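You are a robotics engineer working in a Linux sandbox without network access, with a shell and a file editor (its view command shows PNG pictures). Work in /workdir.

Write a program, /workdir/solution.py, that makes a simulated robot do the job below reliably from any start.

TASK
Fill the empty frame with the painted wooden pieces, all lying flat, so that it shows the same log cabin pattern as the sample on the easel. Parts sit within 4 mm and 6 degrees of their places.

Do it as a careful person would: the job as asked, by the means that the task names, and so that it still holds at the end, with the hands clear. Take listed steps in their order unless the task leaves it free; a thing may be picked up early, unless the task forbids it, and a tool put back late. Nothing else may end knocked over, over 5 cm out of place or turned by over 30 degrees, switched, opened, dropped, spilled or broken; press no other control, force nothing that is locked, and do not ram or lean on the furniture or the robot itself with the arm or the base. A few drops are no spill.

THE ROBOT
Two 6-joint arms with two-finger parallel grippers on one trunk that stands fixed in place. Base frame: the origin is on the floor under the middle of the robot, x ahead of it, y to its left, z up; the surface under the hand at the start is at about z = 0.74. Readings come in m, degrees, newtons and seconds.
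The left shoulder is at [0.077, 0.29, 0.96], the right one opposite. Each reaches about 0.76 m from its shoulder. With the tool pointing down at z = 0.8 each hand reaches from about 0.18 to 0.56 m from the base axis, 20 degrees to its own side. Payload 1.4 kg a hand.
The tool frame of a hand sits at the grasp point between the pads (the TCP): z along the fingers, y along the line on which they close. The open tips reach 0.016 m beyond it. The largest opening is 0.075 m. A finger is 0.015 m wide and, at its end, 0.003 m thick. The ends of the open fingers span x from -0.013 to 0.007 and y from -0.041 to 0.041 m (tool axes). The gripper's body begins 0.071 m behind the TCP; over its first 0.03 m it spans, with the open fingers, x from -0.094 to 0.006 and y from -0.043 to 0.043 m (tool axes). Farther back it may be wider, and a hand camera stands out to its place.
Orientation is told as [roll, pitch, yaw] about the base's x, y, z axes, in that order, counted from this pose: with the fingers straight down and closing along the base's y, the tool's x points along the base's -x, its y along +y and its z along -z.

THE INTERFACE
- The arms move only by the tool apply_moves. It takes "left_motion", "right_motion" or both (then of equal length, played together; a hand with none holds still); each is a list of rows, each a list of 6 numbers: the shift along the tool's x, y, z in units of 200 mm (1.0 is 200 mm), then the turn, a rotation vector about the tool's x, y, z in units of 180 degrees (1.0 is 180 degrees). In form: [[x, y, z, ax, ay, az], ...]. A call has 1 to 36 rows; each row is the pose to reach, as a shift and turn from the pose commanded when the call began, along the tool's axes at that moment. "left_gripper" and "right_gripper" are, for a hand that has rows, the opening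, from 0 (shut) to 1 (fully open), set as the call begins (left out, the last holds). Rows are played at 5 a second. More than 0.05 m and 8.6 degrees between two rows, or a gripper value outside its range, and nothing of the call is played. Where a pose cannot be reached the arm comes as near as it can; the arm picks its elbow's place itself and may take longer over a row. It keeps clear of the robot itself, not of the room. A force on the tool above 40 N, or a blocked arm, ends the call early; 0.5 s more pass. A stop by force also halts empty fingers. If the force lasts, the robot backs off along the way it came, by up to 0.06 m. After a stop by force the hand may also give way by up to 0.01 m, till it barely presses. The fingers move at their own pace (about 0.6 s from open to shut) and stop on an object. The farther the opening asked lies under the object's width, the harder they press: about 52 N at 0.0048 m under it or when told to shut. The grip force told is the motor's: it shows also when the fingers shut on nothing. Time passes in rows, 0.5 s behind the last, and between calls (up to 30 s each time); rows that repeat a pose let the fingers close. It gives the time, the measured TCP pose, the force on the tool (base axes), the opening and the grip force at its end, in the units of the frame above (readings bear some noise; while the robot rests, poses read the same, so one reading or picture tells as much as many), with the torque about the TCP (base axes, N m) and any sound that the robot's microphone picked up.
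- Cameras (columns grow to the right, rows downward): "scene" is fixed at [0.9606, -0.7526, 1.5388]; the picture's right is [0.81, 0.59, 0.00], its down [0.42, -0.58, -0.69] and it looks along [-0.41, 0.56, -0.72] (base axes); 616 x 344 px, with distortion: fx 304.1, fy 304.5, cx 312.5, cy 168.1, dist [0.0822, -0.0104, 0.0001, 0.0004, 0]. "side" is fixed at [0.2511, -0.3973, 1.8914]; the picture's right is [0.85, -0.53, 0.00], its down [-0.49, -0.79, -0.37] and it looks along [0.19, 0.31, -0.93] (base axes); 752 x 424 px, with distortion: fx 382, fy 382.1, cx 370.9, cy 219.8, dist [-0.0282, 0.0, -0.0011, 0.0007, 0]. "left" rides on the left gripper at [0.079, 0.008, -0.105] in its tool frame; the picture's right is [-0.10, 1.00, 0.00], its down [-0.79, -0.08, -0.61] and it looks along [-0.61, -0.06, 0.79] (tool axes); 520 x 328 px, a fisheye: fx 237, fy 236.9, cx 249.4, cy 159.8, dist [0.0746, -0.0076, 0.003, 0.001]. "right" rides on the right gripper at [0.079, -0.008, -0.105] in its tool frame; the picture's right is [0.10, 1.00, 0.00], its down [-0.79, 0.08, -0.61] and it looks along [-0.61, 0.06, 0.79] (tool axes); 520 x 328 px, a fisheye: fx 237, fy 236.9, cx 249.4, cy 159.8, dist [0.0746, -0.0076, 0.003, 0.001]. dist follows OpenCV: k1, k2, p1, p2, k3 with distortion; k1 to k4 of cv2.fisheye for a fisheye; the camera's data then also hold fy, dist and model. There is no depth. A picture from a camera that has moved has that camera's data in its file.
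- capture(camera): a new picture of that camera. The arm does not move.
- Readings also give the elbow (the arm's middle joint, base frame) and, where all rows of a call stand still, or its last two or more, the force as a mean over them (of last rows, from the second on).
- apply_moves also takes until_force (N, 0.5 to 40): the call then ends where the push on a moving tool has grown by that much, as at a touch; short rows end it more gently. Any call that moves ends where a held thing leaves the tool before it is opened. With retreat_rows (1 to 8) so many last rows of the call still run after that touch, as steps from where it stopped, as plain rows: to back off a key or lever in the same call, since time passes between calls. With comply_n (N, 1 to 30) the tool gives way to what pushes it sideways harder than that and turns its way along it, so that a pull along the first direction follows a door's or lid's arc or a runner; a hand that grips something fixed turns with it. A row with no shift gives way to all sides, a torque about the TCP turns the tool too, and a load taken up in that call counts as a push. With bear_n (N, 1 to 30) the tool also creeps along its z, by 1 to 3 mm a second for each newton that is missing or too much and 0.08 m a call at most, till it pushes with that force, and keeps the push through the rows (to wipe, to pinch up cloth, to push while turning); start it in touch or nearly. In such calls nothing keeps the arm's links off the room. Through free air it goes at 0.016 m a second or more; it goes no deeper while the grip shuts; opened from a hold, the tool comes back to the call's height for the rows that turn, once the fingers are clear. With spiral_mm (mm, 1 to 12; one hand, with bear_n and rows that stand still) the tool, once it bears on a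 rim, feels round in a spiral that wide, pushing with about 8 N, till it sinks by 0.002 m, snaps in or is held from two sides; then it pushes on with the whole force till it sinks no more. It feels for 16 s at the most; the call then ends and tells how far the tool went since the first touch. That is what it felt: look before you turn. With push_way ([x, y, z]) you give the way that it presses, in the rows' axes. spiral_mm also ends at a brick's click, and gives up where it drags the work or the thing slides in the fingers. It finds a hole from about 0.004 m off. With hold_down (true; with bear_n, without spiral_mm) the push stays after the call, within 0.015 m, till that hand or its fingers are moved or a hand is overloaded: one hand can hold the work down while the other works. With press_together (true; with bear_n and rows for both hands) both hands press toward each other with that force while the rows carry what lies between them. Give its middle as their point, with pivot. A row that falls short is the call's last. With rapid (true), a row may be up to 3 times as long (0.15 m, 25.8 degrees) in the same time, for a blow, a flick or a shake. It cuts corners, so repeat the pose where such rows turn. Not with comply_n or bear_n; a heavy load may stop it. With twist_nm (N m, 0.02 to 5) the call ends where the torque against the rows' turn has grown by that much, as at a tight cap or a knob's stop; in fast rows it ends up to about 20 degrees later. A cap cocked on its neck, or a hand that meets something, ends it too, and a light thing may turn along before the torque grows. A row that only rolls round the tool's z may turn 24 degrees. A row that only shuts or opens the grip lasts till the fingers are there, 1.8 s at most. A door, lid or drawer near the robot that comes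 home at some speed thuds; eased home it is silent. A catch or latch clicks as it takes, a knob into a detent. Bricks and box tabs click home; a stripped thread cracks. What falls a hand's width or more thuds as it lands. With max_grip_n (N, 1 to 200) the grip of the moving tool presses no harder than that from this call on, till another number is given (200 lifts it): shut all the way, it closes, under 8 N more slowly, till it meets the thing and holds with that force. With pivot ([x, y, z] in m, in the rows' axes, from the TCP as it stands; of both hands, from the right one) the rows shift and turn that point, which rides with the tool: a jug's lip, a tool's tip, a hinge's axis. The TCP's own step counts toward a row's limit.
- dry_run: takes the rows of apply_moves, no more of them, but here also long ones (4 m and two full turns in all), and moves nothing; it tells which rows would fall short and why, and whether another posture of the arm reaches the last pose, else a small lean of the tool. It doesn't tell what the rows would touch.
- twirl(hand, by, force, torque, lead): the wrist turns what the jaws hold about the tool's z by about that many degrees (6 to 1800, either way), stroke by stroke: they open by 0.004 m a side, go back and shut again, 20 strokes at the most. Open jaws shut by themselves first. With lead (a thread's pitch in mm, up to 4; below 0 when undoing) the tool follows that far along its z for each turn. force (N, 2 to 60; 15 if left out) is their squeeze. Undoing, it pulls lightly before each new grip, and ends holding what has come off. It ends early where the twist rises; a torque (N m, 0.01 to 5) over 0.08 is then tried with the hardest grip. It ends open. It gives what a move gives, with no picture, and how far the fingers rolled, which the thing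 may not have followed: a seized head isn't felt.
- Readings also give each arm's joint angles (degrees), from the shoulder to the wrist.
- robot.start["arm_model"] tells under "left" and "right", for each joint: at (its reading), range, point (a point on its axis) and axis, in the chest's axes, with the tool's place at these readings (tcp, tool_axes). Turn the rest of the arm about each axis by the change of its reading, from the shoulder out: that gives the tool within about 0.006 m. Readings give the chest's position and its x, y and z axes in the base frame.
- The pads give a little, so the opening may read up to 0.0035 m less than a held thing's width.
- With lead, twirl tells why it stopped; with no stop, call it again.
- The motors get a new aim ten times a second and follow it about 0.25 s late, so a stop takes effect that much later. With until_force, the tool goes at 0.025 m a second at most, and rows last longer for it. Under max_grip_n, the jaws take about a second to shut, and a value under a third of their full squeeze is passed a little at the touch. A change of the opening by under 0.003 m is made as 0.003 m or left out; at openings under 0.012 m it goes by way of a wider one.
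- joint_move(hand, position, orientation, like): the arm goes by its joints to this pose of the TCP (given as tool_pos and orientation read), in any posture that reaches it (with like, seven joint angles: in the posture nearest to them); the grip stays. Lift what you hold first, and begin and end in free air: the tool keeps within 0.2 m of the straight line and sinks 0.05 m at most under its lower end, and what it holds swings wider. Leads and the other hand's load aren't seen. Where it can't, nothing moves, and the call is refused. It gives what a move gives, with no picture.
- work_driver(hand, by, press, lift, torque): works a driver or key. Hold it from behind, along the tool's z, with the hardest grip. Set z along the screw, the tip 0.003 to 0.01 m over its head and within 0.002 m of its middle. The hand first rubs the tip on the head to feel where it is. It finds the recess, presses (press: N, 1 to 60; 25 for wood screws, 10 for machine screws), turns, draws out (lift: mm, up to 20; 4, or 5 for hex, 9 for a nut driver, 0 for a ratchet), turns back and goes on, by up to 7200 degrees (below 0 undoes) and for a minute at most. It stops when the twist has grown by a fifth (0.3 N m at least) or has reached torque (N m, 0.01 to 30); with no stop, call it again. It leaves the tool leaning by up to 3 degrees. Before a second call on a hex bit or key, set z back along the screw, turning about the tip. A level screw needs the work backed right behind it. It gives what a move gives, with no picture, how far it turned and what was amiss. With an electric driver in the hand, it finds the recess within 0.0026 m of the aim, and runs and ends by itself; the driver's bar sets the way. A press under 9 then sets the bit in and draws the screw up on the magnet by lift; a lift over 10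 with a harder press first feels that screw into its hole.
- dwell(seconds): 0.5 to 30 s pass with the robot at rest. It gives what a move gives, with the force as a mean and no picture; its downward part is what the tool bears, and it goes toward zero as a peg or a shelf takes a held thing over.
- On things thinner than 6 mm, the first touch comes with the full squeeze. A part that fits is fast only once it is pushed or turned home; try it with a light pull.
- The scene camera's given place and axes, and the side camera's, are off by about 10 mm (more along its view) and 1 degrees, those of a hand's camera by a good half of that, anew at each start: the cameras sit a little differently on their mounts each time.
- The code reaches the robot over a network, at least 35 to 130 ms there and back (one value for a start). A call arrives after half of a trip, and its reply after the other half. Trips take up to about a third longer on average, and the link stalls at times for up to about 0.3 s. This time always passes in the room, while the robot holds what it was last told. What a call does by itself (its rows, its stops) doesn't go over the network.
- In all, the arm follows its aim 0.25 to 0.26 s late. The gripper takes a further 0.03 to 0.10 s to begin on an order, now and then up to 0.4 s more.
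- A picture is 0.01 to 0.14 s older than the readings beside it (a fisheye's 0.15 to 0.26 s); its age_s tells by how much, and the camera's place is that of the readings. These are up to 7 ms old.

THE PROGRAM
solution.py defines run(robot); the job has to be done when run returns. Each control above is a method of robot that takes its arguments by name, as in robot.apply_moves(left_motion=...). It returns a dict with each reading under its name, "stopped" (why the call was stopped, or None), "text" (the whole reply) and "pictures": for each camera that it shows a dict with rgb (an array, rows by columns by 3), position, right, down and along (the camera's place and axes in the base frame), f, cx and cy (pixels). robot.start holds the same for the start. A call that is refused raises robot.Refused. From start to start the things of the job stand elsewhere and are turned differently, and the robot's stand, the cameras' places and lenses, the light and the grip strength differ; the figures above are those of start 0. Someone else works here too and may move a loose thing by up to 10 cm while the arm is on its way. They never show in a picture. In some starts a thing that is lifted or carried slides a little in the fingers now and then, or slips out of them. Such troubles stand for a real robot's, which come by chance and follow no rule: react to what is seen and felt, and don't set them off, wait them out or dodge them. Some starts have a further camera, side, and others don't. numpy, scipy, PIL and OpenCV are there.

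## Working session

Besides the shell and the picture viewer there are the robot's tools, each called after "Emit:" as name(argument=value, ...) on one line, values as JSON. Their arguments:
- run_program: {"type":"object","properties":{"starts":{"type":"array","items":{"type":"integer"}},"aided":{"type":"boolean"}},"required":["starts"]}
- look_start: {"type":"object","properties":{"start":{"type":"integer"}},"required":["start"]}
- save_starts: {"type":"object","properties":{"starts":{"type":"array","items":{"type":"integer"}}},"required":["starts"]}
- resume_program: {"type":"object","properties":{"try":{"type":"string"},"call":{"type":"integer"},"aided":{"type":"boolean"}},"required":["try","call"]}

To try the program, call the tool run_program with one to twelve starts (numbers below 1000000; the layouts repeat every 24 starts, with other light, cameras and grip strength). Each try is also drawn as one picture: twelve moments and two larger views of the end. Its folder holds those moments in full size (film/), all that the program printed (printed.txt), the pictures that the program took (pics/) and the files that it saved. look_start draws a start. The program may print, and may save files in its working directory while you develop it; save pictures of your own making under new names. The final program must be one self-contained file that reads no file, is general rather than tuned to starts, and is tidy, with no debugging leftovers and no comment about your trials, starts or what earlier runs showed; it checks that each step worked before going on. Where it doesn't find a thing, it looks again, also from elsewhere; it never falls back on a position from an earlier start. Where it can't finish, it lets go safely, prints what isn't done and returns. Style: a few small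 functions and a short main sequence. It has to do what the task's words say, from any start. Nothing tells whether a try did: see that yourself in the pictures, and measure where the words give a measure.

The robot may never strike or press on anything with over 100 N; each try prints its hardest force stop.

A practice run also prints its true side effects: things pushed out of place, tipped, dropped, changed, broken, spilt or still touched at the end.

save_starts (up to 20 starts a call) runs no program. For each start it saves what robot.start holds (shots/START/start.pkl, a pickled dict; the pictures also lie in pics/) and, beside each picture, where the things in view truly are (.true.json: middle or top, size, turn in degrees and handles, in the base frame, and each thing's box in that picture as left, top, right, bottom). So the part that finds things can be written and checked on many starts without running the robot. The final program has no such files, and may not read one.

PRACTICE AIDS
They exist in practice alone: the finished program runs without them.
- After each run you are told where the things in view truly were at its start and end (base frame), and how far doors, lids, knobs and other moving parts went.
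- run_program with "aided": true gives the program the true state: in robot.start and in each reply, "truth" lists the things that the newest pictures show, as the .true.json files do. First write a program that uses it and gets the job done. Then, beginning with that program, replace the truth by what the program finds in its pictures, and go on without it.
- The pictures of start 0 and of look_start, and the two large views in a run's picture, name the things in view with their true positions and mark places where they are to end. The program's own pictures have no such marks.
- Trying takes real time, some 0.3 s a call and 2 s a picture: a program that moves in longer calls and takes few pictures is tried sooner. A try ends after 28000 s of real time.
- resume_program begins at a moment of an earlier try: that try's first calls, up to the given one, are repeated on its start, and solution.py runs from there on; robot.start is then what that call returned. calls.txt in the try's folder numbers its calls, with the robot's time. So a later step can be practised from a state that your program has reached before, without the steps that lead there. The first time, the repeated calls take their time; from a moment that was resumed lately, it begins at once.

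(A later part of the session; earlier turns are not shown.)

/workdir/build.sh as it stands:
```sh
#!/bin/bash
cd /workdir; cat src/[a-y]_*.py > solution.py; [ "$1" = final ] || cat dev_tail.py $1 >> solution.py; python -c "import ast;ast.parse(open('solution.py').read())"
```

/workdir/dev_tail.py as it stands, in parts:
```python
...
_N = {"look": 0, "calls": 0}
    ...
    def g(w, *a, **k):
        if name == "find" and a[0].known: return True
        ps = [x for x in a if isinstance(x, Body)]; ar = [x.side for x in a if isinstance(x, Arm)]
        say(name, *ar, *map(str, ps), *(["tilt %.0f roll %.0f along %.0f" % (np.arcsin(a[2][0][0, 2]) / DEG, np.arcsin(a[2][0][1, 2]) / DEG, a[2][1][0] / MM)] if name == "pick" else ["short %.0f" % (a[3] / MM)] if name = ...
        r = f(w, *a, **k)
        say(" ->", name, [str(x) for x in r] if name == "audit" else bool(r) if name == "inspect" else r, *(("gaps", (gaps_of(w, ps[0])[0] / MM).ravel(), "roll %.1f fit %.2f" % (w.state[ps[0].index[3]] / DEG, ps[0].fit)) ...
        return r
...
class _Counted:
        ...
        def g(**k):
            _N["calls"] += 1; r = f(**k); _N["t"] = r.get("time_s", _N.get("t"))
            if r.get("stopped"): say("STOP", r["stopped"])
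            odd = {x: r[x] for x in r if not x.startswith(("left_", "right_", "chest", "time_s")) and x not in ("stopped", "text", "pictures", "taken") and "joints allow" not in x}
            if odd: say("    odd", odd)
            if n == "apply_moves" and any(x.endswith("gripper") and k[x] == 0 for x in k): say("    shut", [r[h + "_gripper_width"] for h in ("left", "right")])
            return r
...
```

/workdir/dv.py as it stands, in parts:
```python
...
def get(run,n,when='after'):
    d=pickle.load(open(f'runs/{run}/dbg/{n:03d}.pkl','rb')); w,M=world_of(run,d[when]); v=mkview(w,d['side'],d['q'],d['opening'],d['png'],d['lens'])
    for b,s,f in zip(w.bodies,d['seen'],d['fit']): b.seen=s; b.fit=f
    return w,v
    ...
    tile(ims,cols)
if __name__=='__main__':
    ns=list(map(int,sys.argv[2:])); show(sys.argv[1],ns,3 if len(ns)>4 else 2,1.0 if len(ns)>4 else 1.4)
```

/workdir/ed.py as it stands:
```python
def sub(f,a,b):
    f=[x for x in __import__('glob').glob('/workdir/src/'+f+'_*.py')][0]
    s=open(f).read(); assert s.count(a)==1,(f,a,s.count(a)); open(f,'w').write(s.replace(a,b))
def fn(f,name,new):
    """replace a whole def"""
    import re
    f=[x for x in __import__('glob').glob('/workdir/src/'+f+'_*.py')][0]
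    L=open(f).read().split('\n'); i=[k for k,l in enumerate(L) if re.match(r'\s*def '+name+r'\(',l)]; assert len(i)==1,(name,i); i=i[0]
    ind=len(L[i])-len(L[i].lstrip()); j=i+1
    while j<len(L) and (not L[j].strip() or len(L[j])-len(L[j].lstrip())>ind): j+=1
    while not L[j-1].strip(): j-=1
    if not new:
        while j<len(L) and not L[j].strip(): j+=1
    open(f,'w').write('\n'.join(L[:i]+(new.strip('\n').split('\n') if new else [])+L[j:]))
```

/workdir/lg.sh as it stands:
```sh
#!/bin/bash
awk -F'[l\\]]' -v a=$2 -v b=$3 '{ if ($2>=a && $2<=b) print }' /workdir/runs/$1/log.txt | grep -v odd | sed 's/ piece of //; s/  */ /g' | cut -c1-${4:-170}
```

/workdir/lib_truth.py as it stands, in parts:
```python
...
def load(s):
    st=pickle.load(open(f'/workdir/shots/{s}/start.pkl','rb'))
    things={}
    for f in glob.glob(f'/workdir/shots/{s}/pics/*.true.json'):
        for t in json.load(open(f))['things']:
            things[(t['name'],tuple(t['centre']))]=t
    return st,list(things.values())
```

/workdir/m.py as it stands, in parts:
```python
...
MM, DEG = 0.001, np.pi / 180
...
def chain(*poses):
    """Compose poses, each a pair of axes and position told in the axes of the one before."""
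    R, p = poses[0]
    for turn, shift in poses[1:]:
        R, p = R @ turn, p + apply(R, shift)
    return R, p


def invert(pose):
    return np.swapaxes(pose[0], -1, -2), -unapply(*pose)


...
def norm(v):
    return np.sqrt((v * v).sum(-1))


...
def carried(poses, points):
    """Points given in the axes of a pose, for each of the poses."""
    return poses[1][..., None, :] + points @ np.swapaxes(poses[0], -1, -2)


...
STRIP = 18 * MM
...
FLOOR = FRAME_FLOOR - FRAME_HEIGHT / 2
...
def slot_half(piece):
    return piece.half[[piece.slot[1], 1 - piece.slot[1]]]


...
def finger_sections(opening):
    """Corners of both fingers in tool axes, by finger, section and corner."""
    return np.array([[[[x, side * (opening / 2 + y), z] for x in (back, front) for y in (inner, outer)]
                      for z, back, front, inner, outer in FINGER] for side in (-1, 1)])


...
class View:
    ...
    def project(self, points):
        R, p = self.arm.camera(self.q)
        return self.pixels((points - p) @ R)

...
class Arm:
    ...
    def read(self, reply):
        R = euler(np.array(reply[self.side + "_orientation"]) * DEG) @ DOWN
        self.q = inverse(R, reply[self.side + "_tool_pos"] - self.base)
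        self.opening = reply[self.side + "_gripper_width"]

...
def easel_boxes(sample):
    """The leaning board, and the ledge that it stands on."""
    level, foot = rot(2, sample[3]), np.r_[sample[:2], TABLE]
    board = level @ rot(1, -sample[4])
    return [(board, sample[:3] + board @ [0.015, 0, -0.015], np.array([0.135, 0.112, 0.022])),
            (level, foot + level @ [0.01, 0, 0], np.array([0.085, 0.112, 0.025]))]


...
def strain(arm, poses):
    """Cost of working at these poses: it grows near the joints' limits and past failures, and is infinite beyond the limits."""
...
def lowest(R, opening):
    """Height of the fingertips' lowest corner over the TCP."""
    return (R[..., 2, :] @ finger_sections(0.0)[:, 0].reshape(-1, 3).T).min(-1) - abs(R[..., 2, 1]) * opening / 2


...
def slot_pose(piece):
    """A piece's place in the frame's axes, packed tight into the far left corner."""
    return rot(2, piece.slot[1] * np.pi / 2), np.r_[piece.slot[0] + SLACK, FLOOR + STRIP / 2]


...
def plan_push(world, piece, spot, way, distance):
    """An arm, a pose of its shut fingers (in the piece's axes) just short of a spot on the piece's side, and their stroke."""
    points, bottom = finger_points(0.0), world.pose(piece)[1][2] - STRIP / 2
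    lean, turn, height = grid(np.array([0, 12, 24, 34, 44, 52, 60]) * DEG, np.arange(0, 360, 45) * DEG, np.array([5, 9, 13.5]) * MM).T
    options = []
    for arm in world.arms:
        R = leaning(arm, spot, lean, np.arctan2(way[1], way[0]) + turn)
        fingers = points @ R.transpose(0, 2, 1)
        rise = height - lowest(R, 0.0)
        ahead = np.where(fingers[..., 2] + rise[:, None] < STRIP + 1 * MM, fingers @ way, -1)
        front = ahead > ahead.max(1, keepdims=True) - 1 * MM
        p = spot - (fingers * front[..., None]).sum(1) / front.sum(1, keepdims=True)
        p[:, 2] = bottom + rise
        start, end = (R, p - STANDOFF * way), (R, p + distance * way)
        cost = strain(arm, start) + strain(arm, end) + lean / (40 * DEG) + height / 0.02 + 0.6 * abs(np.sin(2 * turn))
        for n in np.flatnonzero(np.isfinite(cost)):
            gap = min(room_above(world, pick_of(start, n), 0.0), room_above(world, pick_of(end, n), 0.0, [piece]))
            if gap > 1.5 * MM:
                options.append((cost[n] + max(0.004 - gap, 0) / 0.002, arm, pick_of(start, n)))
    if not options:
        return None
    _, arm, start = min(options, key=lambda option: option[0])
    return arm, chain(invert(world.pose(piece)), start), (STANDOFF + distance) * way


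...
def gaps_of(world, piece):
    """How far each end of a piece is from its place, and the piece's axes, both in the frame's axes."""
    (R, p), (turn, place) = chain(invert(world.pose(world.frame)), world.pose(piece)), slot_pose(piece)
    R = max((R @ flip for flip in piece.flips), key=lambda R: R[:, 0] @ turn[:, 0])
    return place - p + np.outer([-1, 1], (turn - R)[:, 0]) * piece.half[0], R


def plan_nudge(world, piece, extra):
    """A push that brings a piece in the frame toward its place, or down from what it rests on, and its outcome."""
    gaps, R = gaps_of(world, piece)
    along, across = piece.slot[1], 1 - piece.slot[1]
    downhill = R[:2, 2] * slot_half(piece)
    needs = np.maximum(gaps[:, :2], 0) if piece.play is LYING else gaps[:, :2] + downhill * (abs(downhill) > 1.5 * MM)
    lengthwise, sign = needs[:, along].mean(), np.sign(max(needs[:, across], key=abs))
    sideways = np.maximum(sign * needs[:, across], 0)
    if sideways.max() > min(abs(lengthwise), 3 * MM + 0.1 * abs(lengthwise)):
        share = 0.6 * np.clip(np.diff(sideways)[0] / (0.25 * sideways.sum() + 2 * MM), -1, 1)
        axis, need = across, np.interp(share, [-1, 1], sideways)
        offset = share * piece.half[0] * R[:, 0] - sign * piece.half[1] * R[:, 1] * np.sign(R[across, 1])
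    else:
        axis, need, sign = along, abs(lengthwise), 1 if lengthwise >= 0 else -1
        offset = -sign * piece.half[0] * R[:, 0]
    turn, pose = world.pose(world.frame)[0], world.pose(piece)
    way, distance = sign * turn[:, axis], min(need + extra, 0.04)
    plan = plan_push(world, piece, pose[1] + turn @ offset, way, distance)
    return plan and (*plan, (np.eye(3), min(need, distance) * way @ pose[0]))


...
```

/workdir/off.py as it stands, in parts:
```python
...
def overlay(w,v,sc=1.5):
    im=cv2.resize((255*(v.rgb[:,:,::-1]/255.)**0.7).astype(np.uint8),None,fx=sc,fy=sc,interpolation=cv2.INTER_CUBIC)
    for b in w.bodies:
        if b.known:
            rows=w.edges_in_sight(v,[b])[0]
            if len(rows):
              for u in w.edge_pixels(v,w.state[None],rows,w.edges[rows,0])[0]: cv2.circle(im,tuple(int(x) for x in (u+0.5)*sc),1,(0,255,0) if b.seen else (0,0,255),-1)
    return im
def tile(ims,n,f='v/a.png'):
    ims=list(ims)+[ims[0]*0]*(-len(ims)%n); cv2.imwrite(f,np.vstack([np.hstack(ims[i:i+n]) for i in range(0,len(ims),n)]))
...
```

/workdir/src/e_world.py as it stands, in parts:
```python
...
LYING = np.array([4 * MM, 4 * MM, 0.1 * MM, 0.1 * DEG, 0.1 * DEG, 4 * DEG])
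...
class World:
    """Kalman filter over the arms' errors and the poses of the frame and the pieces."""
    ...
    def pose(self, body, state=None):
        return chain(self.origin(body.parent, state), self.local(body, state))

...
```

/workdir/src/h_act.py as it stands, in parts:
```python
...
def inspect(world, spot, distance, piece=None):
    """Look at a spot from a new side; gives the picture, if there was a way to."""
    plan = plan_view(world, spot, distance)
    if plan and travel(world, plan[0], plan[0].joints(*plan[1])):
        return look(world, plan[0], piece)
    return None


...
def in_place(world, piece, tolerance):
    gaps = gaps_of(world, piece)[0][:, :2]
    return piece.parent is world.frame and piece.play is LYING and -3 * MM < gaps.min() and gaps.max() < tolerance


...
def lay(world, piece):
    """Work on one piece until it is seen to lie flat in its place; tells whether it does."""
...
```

View /workdir/v/a.png

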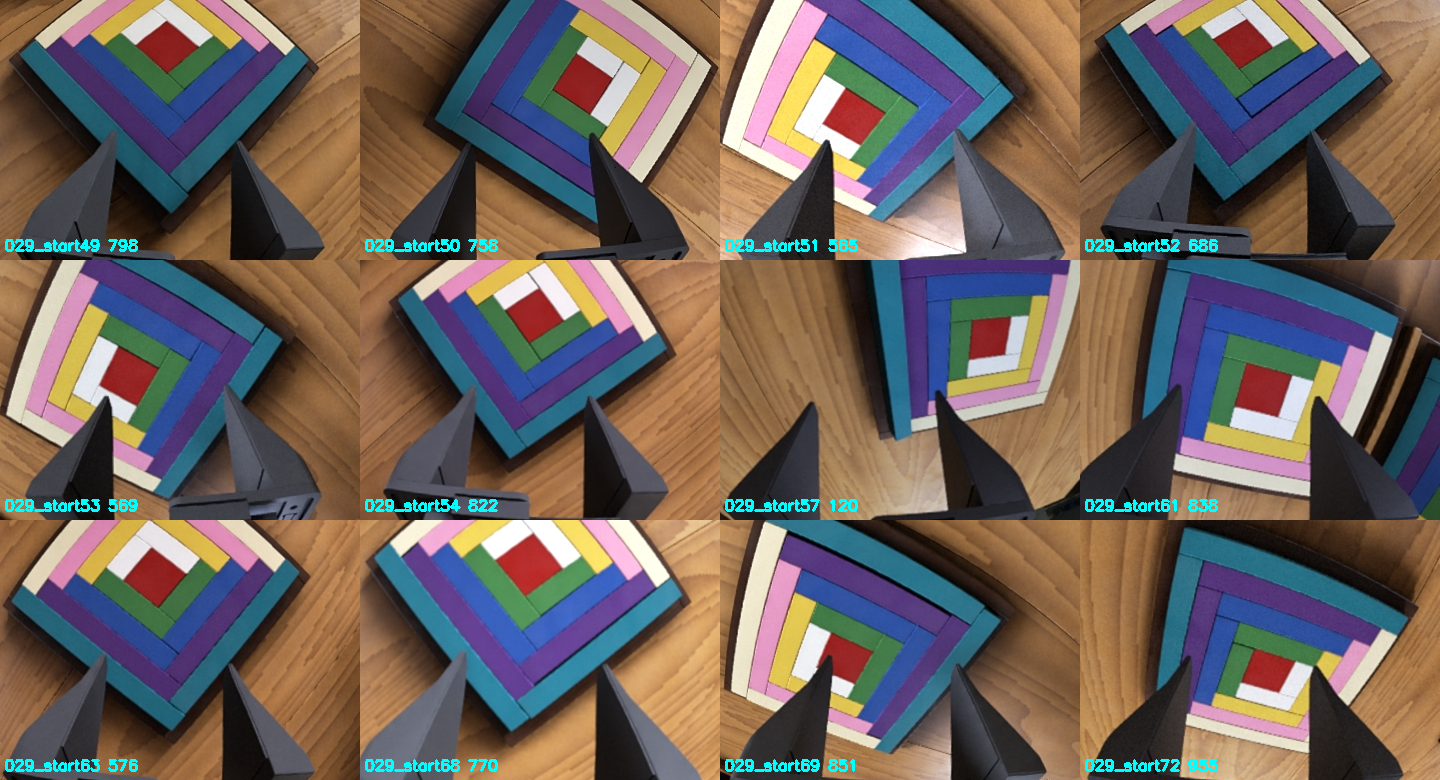

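```bash
cd /workdir && ./lg.sh 029_start52 170 188 150 | grep -v "shut\|inspect" | sed 's/ dq .*\] / /' | sed -E 's/^\[c[0-9]+ //; s/ [0-9.]+s frame/ fr/' | head -70
```

```text
l170] look r fr 1 0.88 [ 498.9 -142.4] 2.1 held 1 0.86 [ 36.3 0.1 -23.2] [ 0. -9.5 -179.9]
l170] -> pick True
l170] seat right cream162 mm short 0
l171] look r fr 1 0.89 [ 498.8 -142.3] 2.1 held 1 0.85 [ 36.3 0.1 -23.1] [ 0.1 -9.4 -179.9]
l171] glide [ 0.9 4.9 -25.5] miss [-0.5 -1.2 -1.1] [-0.1 0.2 -0.2] 
l172] look r fr 1 0.90 [ 498.8 -142.2] 2.1 held 1 0.81 [ 36.3 0.1 -23.4] [ 0. -9.4 -179.8]
l172] glide [ -0.1 1.6 -12.3] miss [-0. -0.1 -1.7] [-0.1 0.1 -0.1] 
l172] glide [0.7 7.6 1.7] miss [-2.2 -2.7 -1.9] [-0.1 0.5 -0.1] 
l172] glide [ 0. 0. 18.] miss [ 0.9 0.1 -0.8] [ 0.1 -0.1 -0.1] 
l172] glide [ 0. 0. 30.] miss [-0. -0.5 -1.3] [ 0. -0.1 -0.1] 
l173] look r fr 1 0.86 [ 499.8 -143.3] 1.9
l173] -> seat None gaps [ 7.5 0.9 1. 7.5 0.7 -0.9] roll -0.1 fit 0.91
l173] examine cream162 mm
l174] look r fr 1 0.94 [ 499.1 -143.6] 1.9
l174] -> examine None gaps [ 7.7 1. 0. 7.7 0.5 -0.1] roll -0.0 fit 0.92
l174] push cream162 mm right in lean 0 [15.2 -0. 0. ]
l175] look r fr 1 0.87 [ 499. -143.4] 2.0
l175] glide [ 2.1 1.3 -33.3] miss [ 0.9 -0.4 -2. ] [-0.2 0.2 0.2] 
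l176] look r fr 1 0.87 [ 499. -143.3] 2.0
l176] glide [ -1.2 0.5 -16.6] miss [0.7 0.5 0.3] [-0. 0.1 -0.1] 
l176] glide [14.3 -0. -0.3] miss [-5. -1.2 1.3] [-0.2 1.2 0.1] 
l176] glide [-8. -0.3 20. ] miss [ 0.6 1.3 -0.6] [-0. -0.3 0.1] 
l176] glide [ 0. 0. 30.] miss [ 0.3 -0.6 -0.8] [ 0.1 -0.1 -0.1] 
l177] look r fr 1 0.86 [ 499.2 -144. ] 1.9
l177] -> push None gaps [ 4.5 0.7 2.5 4.6 0.9 -0.9] roll -1.1 fit 0.92
l177] examine cream162 mm
l178] look r fr 1 0.93 [ 499. -144.] 1.9
l178] -> examine None gaps [ 5.9 1. 0. 5.9 0.6 -0. ] roll -0.0 fit 0.92
l178] push cream162 mm right in lean 0 [13.9 0. 0. ]
l179] look r fr 1 0.88 [ 498.9 -143.7] 2.0
l179] glide [ -0.2 2.8 -33. ] miss [-0.6 -0.4 -1.3] [-0.1 0.2 0.1] 
l180] look r fr 1 0.87 [ 498.9 -143.7] 2.0
l180] glide [ 0.4 0.6 -17. ] miss [1. 0.7 0.5] [ 0. 0.2 -0.1] 
l180] glide [12.9 -0.2 -0.5] miss [-3.1 -0.6 1.4] [-0.2 0.8 0. ] 
l180] glide [-8. -0.3 20. ] miss [1.1 1.1 0.3] [ 0.1 -0.2 -0. ] 
l180] glide [ 0. 0. 30.] miss [ 0.3 -0.2 -0.2] [ 0. -0.1 -0.1] 
l181] look r fr 1 0.87 [ 499. -144.1] 1.9
l181] -> push None gaps [ 1.5 0.5 3.1 1.5 0.6 -0.9] roll -3.0 fit 0.88
l181] examine cream162 mm
l182] look r fr 1 0.96 [ 499. -144.] 1.9
l182] -> examine None gaps [ 3.3 1. -0. 3.3 0.8 0. ] roll -0.0 fit 0.92
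l182] push cream162 mm right in lean 0 [11.8 -0. 0. ]
l183] look r fr 1 0.86 [ 498.9 -143.7] 2.0
l183] glide [ 2. 2. -32.3] miss [ 1.1 -0.6 0.3] [ 0. -0. 0.3] 
l184] look r fr 1 0.86 [ 499. -143.7] 2.0
l184] glide [ -1.5 0.5 -18.6] miss [ 0.7 -0.2 0. ] [ 0.1 -0.4 -0.1] 
l184] glide [10.9 0.6 -0. ] miss [-2.6 -1.4 0.9] [-0.1 0.7 0.1] 
l184] glide [-8. -0.3 20. ] miss [-1. 1. -0.5] [ 0.1 0.2 -0. ] 
l184] glide [ 0. 0. 30.] miss [ 0.1 -0.7 0.2] [-0.1 0.2 -0.1] 
l185] look r fr 1 0.87 [ 499.4 -144.7] 1.9
l185] -> push None gaps [ 0.9 1.1 1.9 0.9 0.8 -0.2] roll -1.4 fit 0.88
l185] examine cream162 mm
l186] look r fr 1 0.96 [ 499.1 -144.5] 1.9
l186] -> examine None gaps [ 2. 1.2 -0. 2. 0.7 -0. ] roll -0.0 fit 0.92
l186] -> lay True gaps [ 2. 1.2 -0. 2. 0.7 -0. ] roll -0.0 fit 0.92
l186] lay teal162 mm
l186] pick right teal162 mm tilt 0 roll 0 along -9
l187] look r fr 1 0.88 [ 499.3 -144.3] 2.0
l187] glide [ 0.7 0. -35.2] miss [-0.2 -0.1 -0.5] [-0.1 0.2 0. ] 
l188] look r fr 1 0.86 [ 499.3 -144.3] 2.0
l188] glide [ -1.4 0. -17.4] miss [-0.6 0.1 -1.3] [-0.1 0.5 -0.2] 
l188] glide [ 0. 0. 50.] miss [ 1. -0.1 0.4] [ 0. -0.1 -0.1] 
```

```bash
cd /workdir && export OMP_NUM_THREADS=1 OPENBLAS_NUM_THREADS=1; cat > zoom.py <<'P'
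from dv import *
# zoom.py RUN pieceIdx sx sy looks... : crop round a point of a piece's slot (frame axes, shares of its half size)
def zoom(run,k,sx,sy,ns,half=45,sc=3,cols=6,dots=True):
    ims=[]
    for n in ns:
        w,v=get(run,n); p=w.pieces[k]
        pt=carried(w.pose(w.frame),(slot_pose(p)[1]+np.r_[slot_half(p)*[sx,sy],9*MM])[None]); u=v.project(pt)[0]
        im=overlay(w,v,sc) if dots else cv2.resize((255*(v.rgb[:,:,::-1]/255.)**0.6).astype(np.uint8),None,fx=sc,fy=sc,interpolation=cv2.INTER_CUBIC)
        im=cv2.getRectSubPix(im,(2*half*sc,2*half*sc),tuple(map(float,u*sc)))
        cv2.putText(im,str(n),(4,18),0,.6,(255,255,0),2); ims.append(im)
    return ims
if __name__=='__main__':
    run,k,sx,sy=sys.argv[1],int(sys.argv[2]),float(sys.argv[3]),float(sys.argv[4]); ns=list(map(int,sys.argv[5:]))
    tile(zoom(run,k,sx,sy,ns,dots=False),6)
P
python zoom.py 029_start52 14 -1 0 173 174 175 176 177 178 179 180 181 182 183 184 185 186 187 188 189 190
```

```text
(no output)
```

View /workdir/v/a.png

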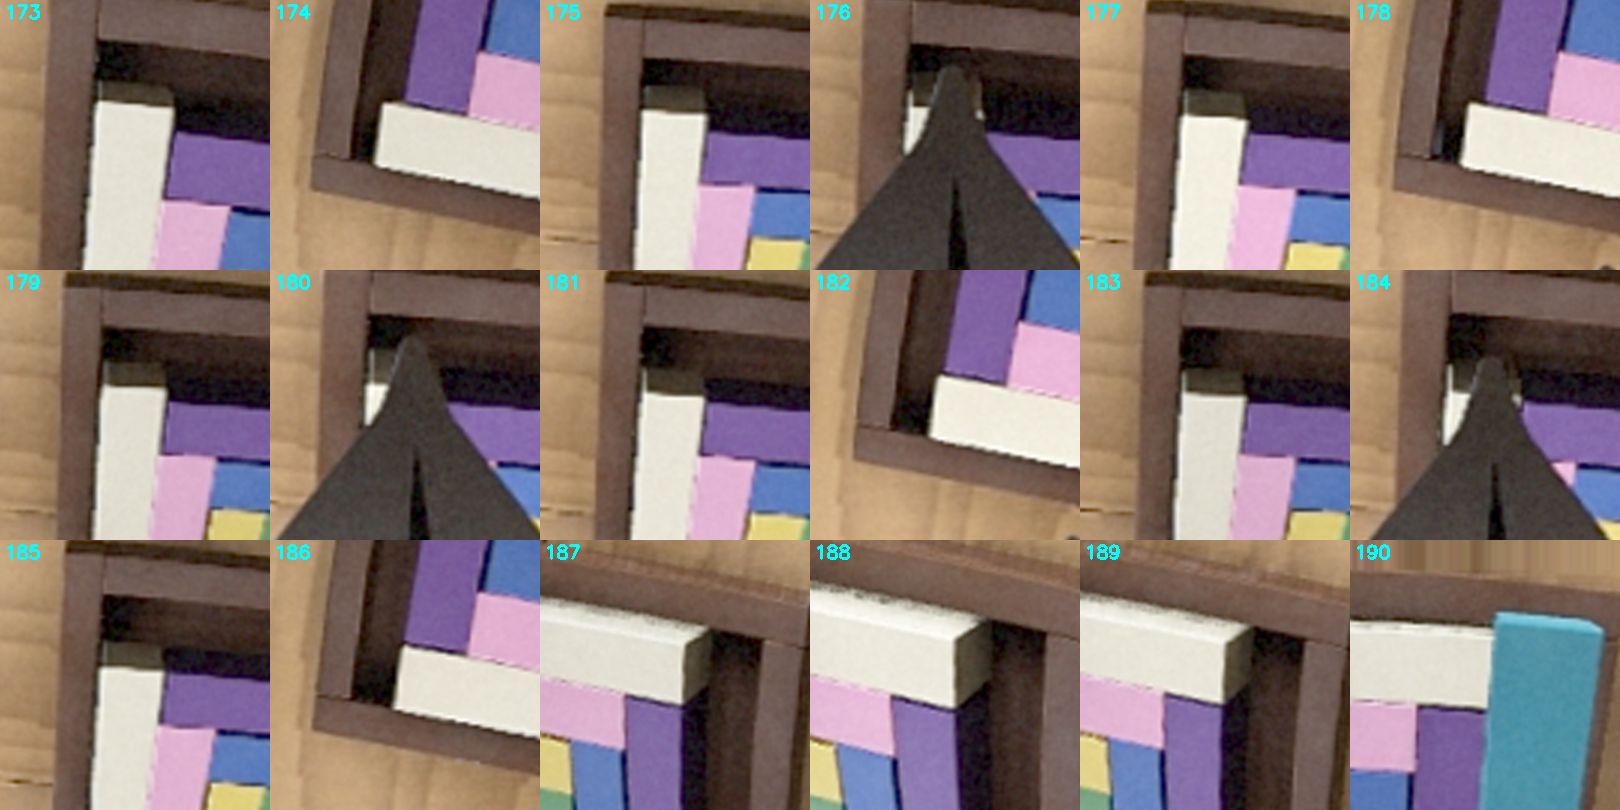

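```bash
cd /workdir && grep -n "pick\|seat\|rest\|shove\|lay\|audit" runs/029_start57/log.txt | awk -F'[l\\]]' '$2>=188' | sed 's/ piece of //; s/  */ /g' | cut -c1-130 | head -20; echo; grep -n "pick\|seat\|rest\|shove\|lay\|audit" runs/029_start72/log.txt | awk -F'[l\\]]' '$2>=186' | sed 's/ piece of //; s/  */ /g' | cut -c1-130 | head -20; ./lg.sh 029_start57 203 208 150 | grep -v "shut\|inspect" | sed 's/ dq .*\] / /' | sed -E 's/^\[c[0-9]+ //; s/ [0-9.]+s frame/ fr/'; export OMP_NUM_THREADS=1; python zoom.py 029_start57 15 0 -1 190 191 192 193 194 195 196 197 198 199 200 201 202 203 204 205 206 207
```

```text
709:[c631 l188] -> lay True gaps [ 1.7 0.2 -0. 1.7 1.3 -0. ] roll 0.0 fit 0.92
710:[c631 l188] lay teal162 mm
711:[c631 l188] pick right teal162 mm tilt -10 roll 0 along 11
719:[c639 l191] -> pick True
720:[c639 l191] seat right teal162 mm short 0
729:[c650 l194] -> seat None gaps [ 4.3 2.4 -8.4 2.9 2.6 -2.5] roll 0.1 fit 0.87
986:[c820 l260] -> lay True gaps [-1.2 1.1 -0. -0.7 1.1 0. ] roll -0.0 fit 0.70
987:[c820 l260] audit
1000:[c832 l264] -> audit ['teal162 mm']
1001:[c832 l264] lay teal162 mm
1474: File "solution.py", line 1633, in lay

697:[c607 l186] -> rest None
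698:[c607 l186] pick right teal162 mm tilt 0 roll 0 along -9
706:[c617 l189] -> pick True
707:[c617 l189] seat right teal162 mm short 0
716:[c627 l192] -> seat None gaps [ 1.2 1.4 -4.1 1. 1.4 -8.6] roll -0.3 fit 0.89
1108:[c882 l293] -> lay True gaps [-0.4 0.2 -0. 0.2 0.2 0. ] roll 0.0 fit 0.86
1109:[c882 l293] audit
1122:[c890 l297] -> audit []
l203] look r fr 1 0.92 [537.7 6. ] -0.6
l203] -> examine None gaps [ 1.6 2.8 -9.2 1.4 2.8 -7.2] roll -9.6 fit 0.83
l203] push teal162 mm right in lean 10 [-0. 10.8 -0. ]
l204] look r fr 1 0.83 [538. 5.8] -0.7
l204] glide [ 4. 1.7 -30.6] miss [ 1.9 0. -0.4] [ 0.1 -0.4 -0.2] 
l205] look r fr 1 0.83 [538.1 5.8] -0.7
l205] glide [ -1.4 0.1 -18.7] miss [2.6 0.9 1.3] [ 0.1 -0.7 -0. ] 
l205] glide [-2.6 -0.9 -1.3] miss [-0.7 -0.4 -1.8] [ 0. 0.1 -0. ] 
l205] glide [ 0.8 10.4 1.7] miss [ 0.3 -1.5 0.1] [-0.1 0.1 0.2] 
l205] glide [-0.1 -8. 20. ] miss [-1.5 -2. -1. ] [-0.1 0.3 0.1] 
l205] glide [ 0. 0. 30.] miss [0.4 0.3 0.3] [-0. -0.1 -0.1] 
l206] look r fr 1 0.84 [537.8 5.7] -0.5
l206] -> push None gaps [ 2.6 0.3 -4.8 2.9 0.4 -6.8] roll -18.8 fit 0.80
l206] examine teal162 mm
l207] look r fr 1 0.89 [538. 6.] -0.6
l208] look r fr 1 0.87 [538.3 5.7] -0.6
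```

View /workdir/v/a.png

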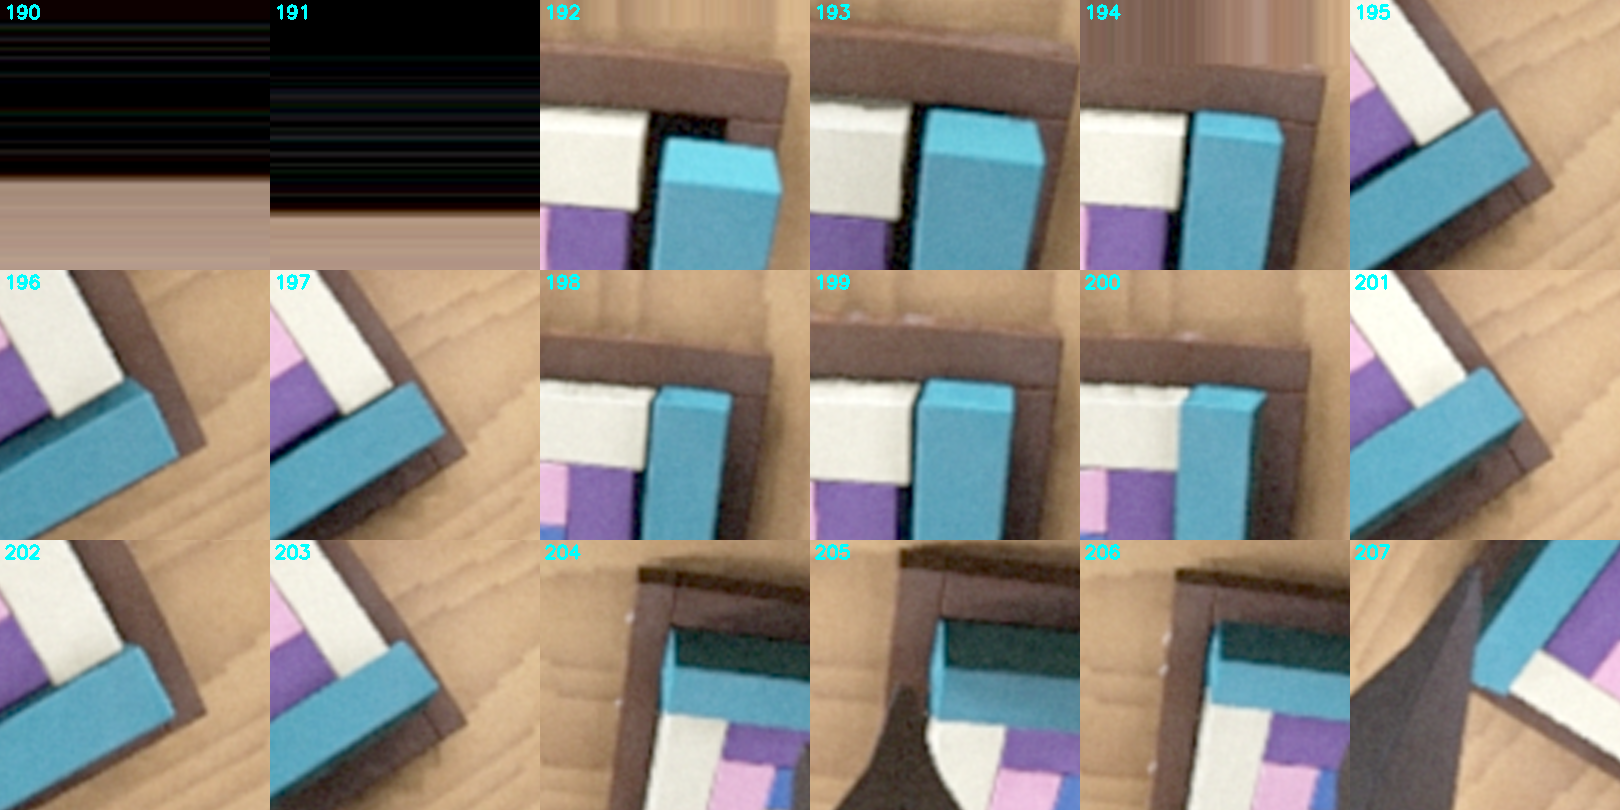

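```bash
cd /workdir && cat > st.py <<'P'
import glob,re,sys
num=lambda s:[float(x) for x in re.findall(r'-?\d+\.\d*',s)]
name=sys.argv[2]; prev=sys.argv[3]
for run in sorted(glob.glob('runs/'+sys.argv[1]+'_*')):
    L=[l for l in open(run+'/log.txt') if ' odd ' not in l]
    cur=None; g=None
    for i,l in enumerate(L):
        m=re.search(r'\] lay (\w+) piece of (\d+)',l)
        if m: cur=m[1]+m[2]
        if cur==prev and '-> lay True' in l: g=num(l[l.index('gaps'):])
        if cur==name and '-> seat' in l and 'gaps' in l:
            gl=[x for x in L[i-8:i] if 'glide' in x]; s=gl[-3]; v=num(s[s.index('glide'):])
            ex=next(x for x in L[i:] if '-> examine' in x); e=num(ex[ex.index('gaps'):]) if 'gaps' in ex else [9]*8
            h=[x for x in L[i-12:i] if 'held' in x][-1]; hv=num(h[h.index('held'):])
            print(run[5:7+1],run.split('start')[1].ljust(3),'prev x%.1f y%.1f,%.1f'%(g[0],g[1],g[4]),'slide %.0f,%.0f miss %.1f,%.1f,%.1f'%(*v[:2],*v[3:6]),'along %.0f'%hv[1],'->','x%.1f,%.1f y%.1f,%.1f'%(e[0],e[3],e[1],e[4]),'' if abs(e[2])+abs(e[5])<1 else 'UP z%.0f,%.0f r%.0f'%(-e[2],-e[5],e[6])); break
P
python st.py '02[789]' teal162 cream162
```

```text
027 0   prev x1.7 y0.1,0.7 slide 8,7 miss -2.4,-1.3,-1.1 along 9 -> x0.9,0.3 y0.9,0.9 
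027 1   prev x2.2 y0.2,1.2 slide 8,9 miss -3.2,-2.4,-1.6 along 18 -> x2.5,1.5 y1.8,2.4 UP z6,-9 r19
027 10  prev x3.6 y-0.0,0.9 slide 8,7 miss -3.1,-0.9,3.3 along -49 -> x0.6,0.7 y-2.8,-2.8 UP z18,18 r-1
027 12  prev x1.2 y0.4,1.1 slide 7,9 miss -2.3,-1.7,0.2 along 9 -> x0.2,-0.2 y1.2,1.2 
027 14  prev x1.9 y2.0,2.4 slide 9,7 miss -5.3,-2.9,-1.6 along 18 -> x1.3,1.4 y1.7,1.7 
027 15  prev x2.3 y0.5,0.8 slide 13,-1 miss -4.7,1.7,-3.2 along 26 -> x1.8,1.4 y1.6,1.6 
027 23  prev x2.0 y0.8,0.9 slide 10,5 miss -4.3,-1.8,-1.1 along 6 -> x1.7,2.5 y0.6,0.6 
027 7   prev x1.9 y-0.1,2.0 slide 8,8 miss -2.7,-1.7,-0.1 along 27 -> x0.1,-0.0 y0.8,0.8 
027 8   prev x1.2 y-0.6,0.8 slide 8,7 miss -2.9,-1.7,-2.2 along 26 -> x0.7,0.1 y0.9,0.9 
028 11  prev x0.2 y2.2,2.5 slide 8,9 miss -2.8,-0.8,-1.2 along 27 -> x0.9,0.6 y1.1,1.1 
028 16  prev x-0.0 y0.3,1.4 slide 7,8 miss -1.9,-1.1,-0.2 along 34 -> x0.1,0.1 y0.7,0.7 
028 17  prev x1.5 y2.3,2.1 slide 8,8 miss -1.9,-1.6,0.2 along 17 -> x2.1,0.9 y0.0,0.0 
028 19  prev x2.1 y1.5,1.2 slide 7,9 miss -5.0,-3.1,-0.1 along 59 -> x1.7,1.4 y2.1,2.3 UP z8,-0 r-1
028 22  prev x2.5 y0.7,0.9 slide 9,6 miss -2.7,-3.6,-1.4 along 28 -> x0.9,0.9 y0.2,0.2 
028 26  prev x2.2 y0.1,1.9 slide 7,9 miss -2.2,-1.8,-0.9 along 9 -> x0.5,-0.0 y0.6,0.6 
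028 27  prev x2.3 y0.8,1.2 slide 9,8 miss -2.3,-3.0,-0.4 along 10 -> x0.6,1.2 y0.4,0.4 
028 29  prev x2.6 y0.3,1.6 slide 6,8 miss -2.4,-2.7,0.2 along 10 -> x1.2,0.9 y0.7,0.7 
028 33  prev x1.2 y-0.1,0.7 slide 8,7 miss -4.1,-1.5,-1.5 along 8 -> x0.3,0.0 y2.0,2.0 
028 37  prev x1.4 y1.6,2.0 slide 7,8 miss -5.3,-2.1,-0.9 along 41 -> x2.9,2.0 y0.3,0.3 UP z6,5 r-18
028 42  prev x2.4 y0.6,0.7 slide 9,7 miss -2.6,-0.7,-1.3 along 6 -> x1.4,1.0 y1.3,1.3 
028 44  prev x-0.3 y1.6,2.0 slide 7,8 miss -2.3,-0.8,-2.0 along 7 -> x-0.2,-0.2 y2.0,2.0 
029 49  prev x1.0 y-0.0,1.4 slide 7,8 miss -4.2,-2.1,-0.5 along 26 -> x2.6,1.0 y0.4,0.5 UP z6,6 r17
029 50  prev x1.7 y1.1,0.9 slide 7,8 miss -4.0,-2.3,-1.1 along 9 -> x3.1,1.3 y1.9,2.0 UP z7,5 r-14
029 51  prev x2.3 y0.7,1.6 slide 8,7 miss -1.5,-2.9,-0.8 along 10 -> x0.9,0.5 y0.7,0.7 
029 52  prev x2.0 y1.2,0.7 slide 8,8 miss -3.9,-1.9,-0.6 along 9 -> x1.5,1.2 y-0.1,-0.1 
029 53  prev x1.4 y0.8,1.1 slide 7,8 miss -1.6,-4.4,-1.5 along 10 -> x1.0,0.9 y1.8,1.8 
029 54  prev x2.3 y0.6,1.8 slide 7,9 miss -1.9,-1.7,-0.2 along 8 -> x0.5,0.2 y0.5,0.5 
029 57  prev x1.7 y0.2,1.3 slide 8,8 miss -4.6,-2.5,-1.8 along 9 -> x3.6,1.9 y2.9,2.9 UP z8,9 r3
029 61  prev x1.5 y-1.4,-1.2 slide 8,9 miss -4.3,-2.6,-3.3 along 39 -> x3.7,1.2 y-0.1,-0.1 UP z7,6 r-11
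029 63  prev x1.9 y0.5,0.6 slide 11,0 miss -2.6,-0.5,-0.4 along 25 -> x-0.2,-0.2 y0.9,0.9 
029 68  prev x-0.1 y0.4,1.3 slide 7,10 miss -2.9,-2.2,-1.2 along 10 -> x0.8,1.4 y1.0,1.0 
029 69  prev x2.4 y1.5,1.0 slide 9,9 miss -4.2,-2.4,-2.4 along 46 -> x2.1,2.1 y0.2,0.2 
029 72  prev x2.8 y1.1,1.1 slide 8,7 miss -3.8,-1.6,-1.2 along 9 -> x1.7,1.9 y0.7,0.7 UP z7,8 r7
```

```bash
cd /workdir && wc -l x?.py; cat x4.py | head -50; grep -n "l20[89]\]\|l210\]" runs/029_start57/log.txt | grep look | cut -c1-80; grep "l207\]\|l208\]\|l209\]" runs/029_start72/log.txt | grep "look\|push\|exam" | cut -c1-130
```

```text
  33 x1.py
  23 x2.py
  17 x3.py
  18 x4.py
  91 total
def run(robot):
    world = World(robot); arm = world.arms[0]; T = {}
    rd = arm.read
    def read(r): rd(r); T["t"] = r["text"]
    arm.read = read
    survey(world)
    def go(dz, name):
        pose = shifted(arm.tool(), dz * Z); arm.glide(pose, free=False)
        print(name, "%+.0f" % (dz / MM), "miss", (arm.tool()[1] - pose[1]) / MM, "q", arm.q[1:4] / DEG, "lag", (arm.aim - arm.q)[1:4] / DEG, T["t"][:T["t"].find("time_s")][:150].replace("\n", " "))
    for r in (0.45, 0.53, 0.555, 0.565):
        pose = rot(2, -12 * DEG) @ DOWN, arm.base * [1, 1, 0] + rot(2, -12 * DEG) @ [r, 0, 0.80]
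        hover(world, arm, pose, 0.0, 0.0); arm.jump(arm.joints(*pose))
        print("r", r, "leeway %.1f" % (arm.leeway(*pose) / DEG))
        for dz in (-0.025, 0.018, 0.03, -0.03): go(dz, "free")
        if r in (0.45, 0.53):
            go(TABLE + 0.016 - 0.008 - arm.tool()[1][2], "press"); arm.grip(0.02)
            for dz in (0.018, 0.03, -0.03, 0.03): go(dz, "after")
    hover(world, arm, arm.tool(arm.station(*PARKED)), 0)
783:[c685 l208]   look r 0.66s frame 1 0.87 [538.3   5.7] -0.6
786:[c687 l209]   look r 0.56s frame 1 0.89 [538.2   5.8] -0.6
790:[c689 l210]   look r 0.51s frame 1 0.91 [538.4   5.9] -0.6
[c663 l207]   look r 0.28s frame 1 0.89 [ 473.6 -155.3] -3.4
[c663 l207]  -> examine None gaps [ 0.3  1.1 -5.8  0.1  1.1 -4.3] roll 11.9 fit 0.77
[c663 l207] push teal piece of 162 mm right in lean 12 [10.6  0.  -0. ]
[c665 l208]   look r 0.36s frame 1 0.92 [ 473.9 -155.3] -3.4
[c667 l209]   look r 0.20s frame 1 0.93 [ 474.1 -155.3] -3.4
```

```bash
cd /workdir && export OMP_NUM_THREADS=1 OPENBLAS_NUM_THREADS=1; python - <<'P'
from ed import *
sub('g','''        p = spot - (fingers * front[..., None]).sum(1) / front.sum(1, keepdims=True)
''','''        slope = (ahead.max(1) - (finger_sections(0.0)[:, 0].reshape(-1, 3) @ (way @ R).T).max(0)) / (STRIP - height)
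        p = spot - (fingers * front[..., None]).sum(1) / front.sum(1, keepdims=True)
''')
sub('g','''        cost = strain(arm, start) + strain(arm, end) + lean / (40 * DEG) + height / 0.02 + 0.6 * abs(np.sin(2 * turn))
''','''        # A finger that slopes over the piece would pin it down, and a high push would roll one that is not flat.
        cost = 4 * slope**2 + height / (0.02 if piece.play is LYING else 0.004) + 0.6 * abs(np.sin(2 * turn))
        cost += strain(arm, start) + strain(arm, end) + lean / (40 * DEG)
''')
sub('g','''        offset = share * piece.half[0] * R[:, 0] - sign * piece.half[1] * R[:, 1] * np.sign(R[across, 1])
''','''        offset = share * piece.half[0] * R[:, 0] - sign * R[:, 1:] @ (piece.half[1:] * np.sign(R[across, 1:]))
''')
P
cat > x5.py <<'P'

# ---- resume from a logged look
import glob, re
def _restored(robot):
    t = robot.start["time_s"]
    for f in sorted(glob.glob("/workdir/runs/0*/calls.txt")):
        folder = os.path.dirname(f)
        if not os.path.exists(folder + "/dbg/map.pkl") or folder < "/workdir/runs/027": continue
        for l in open(f):
            c = l.split()
            if len(c) > 3 and c[3] == "capture" and abs(float(c[1]) - t) < 0.16:
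                m = re.findall(r"\[c%s l(\d+)\]   look" % c[0], open(folder + "/log.txt").read())
                if m:
                    d = pickle.load(open(f"{folder}/dbg/{int(m[0]):03d}.pkl", "rb")); M = pickle.load(open(folder + "/dbg/map.pkl", "rb"))
                    class P:
                        start = pickle.load(open("/workdir/shots/0/start.pkl", "rb"))
                        def __getattr__(s, n): return getattr(robot, n)
                    w = World(P()); w.sample = M["sample"]; w.easel = easel_boxes(w.sample); w.table = M["table"].astype(np.float32); s = d["after"]
                    w.state[:] = s["state"]; w.cov = s["cov"].astype(float); w.live = True
                    for b, (par, k, play) in zip(w.bodies, s["b"]):
                        b.parent = {None: None, "frame": w.frame, "right": w.arms[0], "left": w.arms[1]}[par]; b.known = k
                        b.play = LYING if play is not None and np.allclose(play, LYING) else play
                    for a, g, x in zip(w.arms, M["mounts"], s["arms"]):
                        a.given_mount = g; a.q, a.q_seen, a.opening, a.balance, a.friction, a.sag, a.aim = x; a.parked = a.side != d["side"]
                    a = w.arms[d["side"] == "left"]; q = a.q; a.read(robot.start)
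                    if abs(a.q - q).max() < 0.3 * DEG:
                        print("resumed", folder, m[0]); return w
def _run(robot):
    w = _restored(robot); _N["look"] = 310
    for piece in w.in_order:
        if piece.parent is not w.frame or not in_place(w, piece, 3 * MM) or piece.number in REDO: lay(w, piece)
    inspect(w, w.pose(w.frame)[1], 0.2)
REDO = ()
P
cat > t25.py <<'P'
from dv import *
for run,n,k in (('029_start57',209,15),('029_start72',207,15),('029_start52',174,14),('029_start50',175,15),('029_start61',175,14)):
    w,v=get(run,n); p=w.pieces[k]
    if np.allclose(p.play,LYING): p.play=LYING
    pl=plan_nudge(w,p,2*MM)
    if not pl: print(run,None); continue
    R,q=chain(invert(w.pose(w.frame)),w.pose(p),pl[1]); way=w.pose(w.frame)[0].T@pl[2]
    print(run,gaps_of(w,p)[0].ravel()/MM,pl[0].side,'way in tool',way@R/norm(way),'stroke',way/MM,'tip over floor %.1f'%((q[2]+lowest(R,0.)-FLOOR)/MM))
P
python t25.py; ./build.sh x5.py
```

```text
029_start57 [ 3.17  0.72 -6.38  2.43  0.72 -6.59] right way in tool [-0. -1. -0.] stroke [12.82 -0.   -0.  ] tip over floor 11.5
029_start72 [ 0.3   1.07 -5.78  0.14  1.08 -4.27] right way in tool [-0. -1. -0.] stroke [ 9.07  0.   -0.  ] tip over floor 14.0
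029_start52 [ 7.72  0.94  0.15  7.72  0.32 -0.87] right way in tool [-0.01  0.92  0.4 ] stroke [14.72 -0.   -0.  ] tip over floor 9.5
029_start50 [ 0.54  1.3  -5.42  1.06  1.31 -6.01] left way in tool [ 0.  1. -0.] stroke [ 9.98 -0.   -0.  ] tip over floor 10.7
029_start61 [ 2.16  0.83  3.47  2.41  3.36 -5.16] right way in tool [0.01 1.   0.06] stroke [-0.   12.72 -0.  ] tip over floor 9.8
```

```bash
cd /workdir && export OMP_NUM_THREADS=1 OPENBLAS_NUM_THREADS=1; python - <<'P'
from ed import *
sub('g','np.array([5, 9, 13.5]) * MM','np.array([5, 6.5, 9, 13.5]) * MM')
sub('g','else 0.004)','else 0.003)')
P
python t25.py; ./build.sh x5.py
```

```text
029_start57 [ 3.17  0.72 -6.38  2.43  0.72 -6.59] right way in tool [-0. -1. -0.] stroke [12.82 -0.   -0.  ] tip over floor 11.5
029_start72 [ 0.3   1.07 -5.78  0.14  1.08 -4.27] right way in tool [-0. -1. -0.] stroke [ 9.07  0.   -0.  ] tip over floor 11.5
029_start52 [ 7.72  0.94  0.15  7.72  0.32 -0.87] right way in tool [-0.01  0.92  0.4 ] stroke [14.72 -0.   -0.  ] tip over floor 9.5
029_start50 [ 0.54  1.3  -5.42  1.06  1.31 -6.01] left way in tool [ 0.  1. -0.] stroke [ 9.98 -0.   -0.  ] tip over floor 12.2
029_start61 [ 2.16  0.83  3.47  2.41  3.36 -5.16] right way in tool [0.01 1.   0.06] stroke [-0.   12.72 -0.  ] tip over floor 9.8
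```

Emit:
resume_program(try="029_start57", call=687)

```text
start 57: the program ran to its end; ended at 1309 s after 36 calls; force stops 0; side effects: none; picture: runs/030_start57/film.png
truly, at the start (base frame, m): empty frame middle [0.55, -0.001, 0.747], turned -91.0 degrees; red wooden square middle [0.374, 0.049, 0.749], turned 144.0 degrees; white wooden strip middle [0.632, -0.154, 0.749], turned -47.0 degrees; white wooden strip middle [0.542, 0.505, 0.749], turned -32.0 degrees; green wooden strip middle [0.468, 0.265, 0.749], turned 150.0 degrees; green wooden strip middle [0.513, 0.164, 0.749], turned -96.0 degrees; yellow wooden strip middle [0.647, 0.208, 0.749], turned 56.0 degrees; yellow wooden strip middle [0.357, -0.365, 0.749], turned -58.0 degrees; blue wooden strip middle [0.423, 0.526, 0.749], turned -107.0 degrees; blue wooden strip middle [0.755, -0.24, 0.749], turned -80.0 degrees; pink wooden strip middle [0.594, -0.316, 0.749], turned 81.0 degrees; pink wooden strip middle [0.476, -0.386, 0.749], turned -81.0 degrees; purple wooden strip middle [0.349, 0.348, 0.749], turned 89.0 degrees; purple wooden strip middle [0.525, -0.338, 0.749], turned -96.0 degrees; cream wooden strip middle [0.54, 0.445, 0.749], turned 1.0 degrees; cream wooden strip middle [0.467, -0.185, 0.749], turned -162.0 degrees
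truly, at the end (base frame, m): empty frame middle [0.551, 0.003, 0.747], turned -91.0 degrees; red wooden square middle [0.553, 0.005, 0.755], turned 179.0 degrees; white wooden strip middle [0.579, 0.004, 0.755], turned -91.0 degrees; white wooden strip middle [0.561, -0.022, 0.755], turned -1.0 degrees; green wooden strip middle [0.525, -0.004, 0.755], turned 89.0 degrees; green wooden strip middle [0.553, 0.032, 0.755], turned -1.0 degrees; yellow wooden strip middle [0.597, 0.004, 0.755], turned -91.0 degrees; yellow wooden strip middle [0.56, -0.041, 0.755], turned -1.0 degrees; blue wooden strip middle [0.507, -0.003, 0.755], turned 89.0 degrees; blue wooden strip middle [0.553, 0.05, 0.755], turned 179.0 degrees; pink wooden strip middle [0.615, 0.003, 0.755], turned 89.0 degrees; pink wooden strip middle [0.56, -0.059, 0.755], turned -1.0 degrees; purple wooden strip middle [0.489, -0.003, 0.755], turned -91.0 degrees; purple wooden strip middle [0.554, 0.067, 0.755], turned 179.0 degrees; cream wooden strip middle [0.633, 0.003, 0.755], turned -91.0 degrees; cream wooden strip middle [0.56, -0.077, 0.755], turned 179.0 degrees
resumed /workdir/runs/029_start57 209
```

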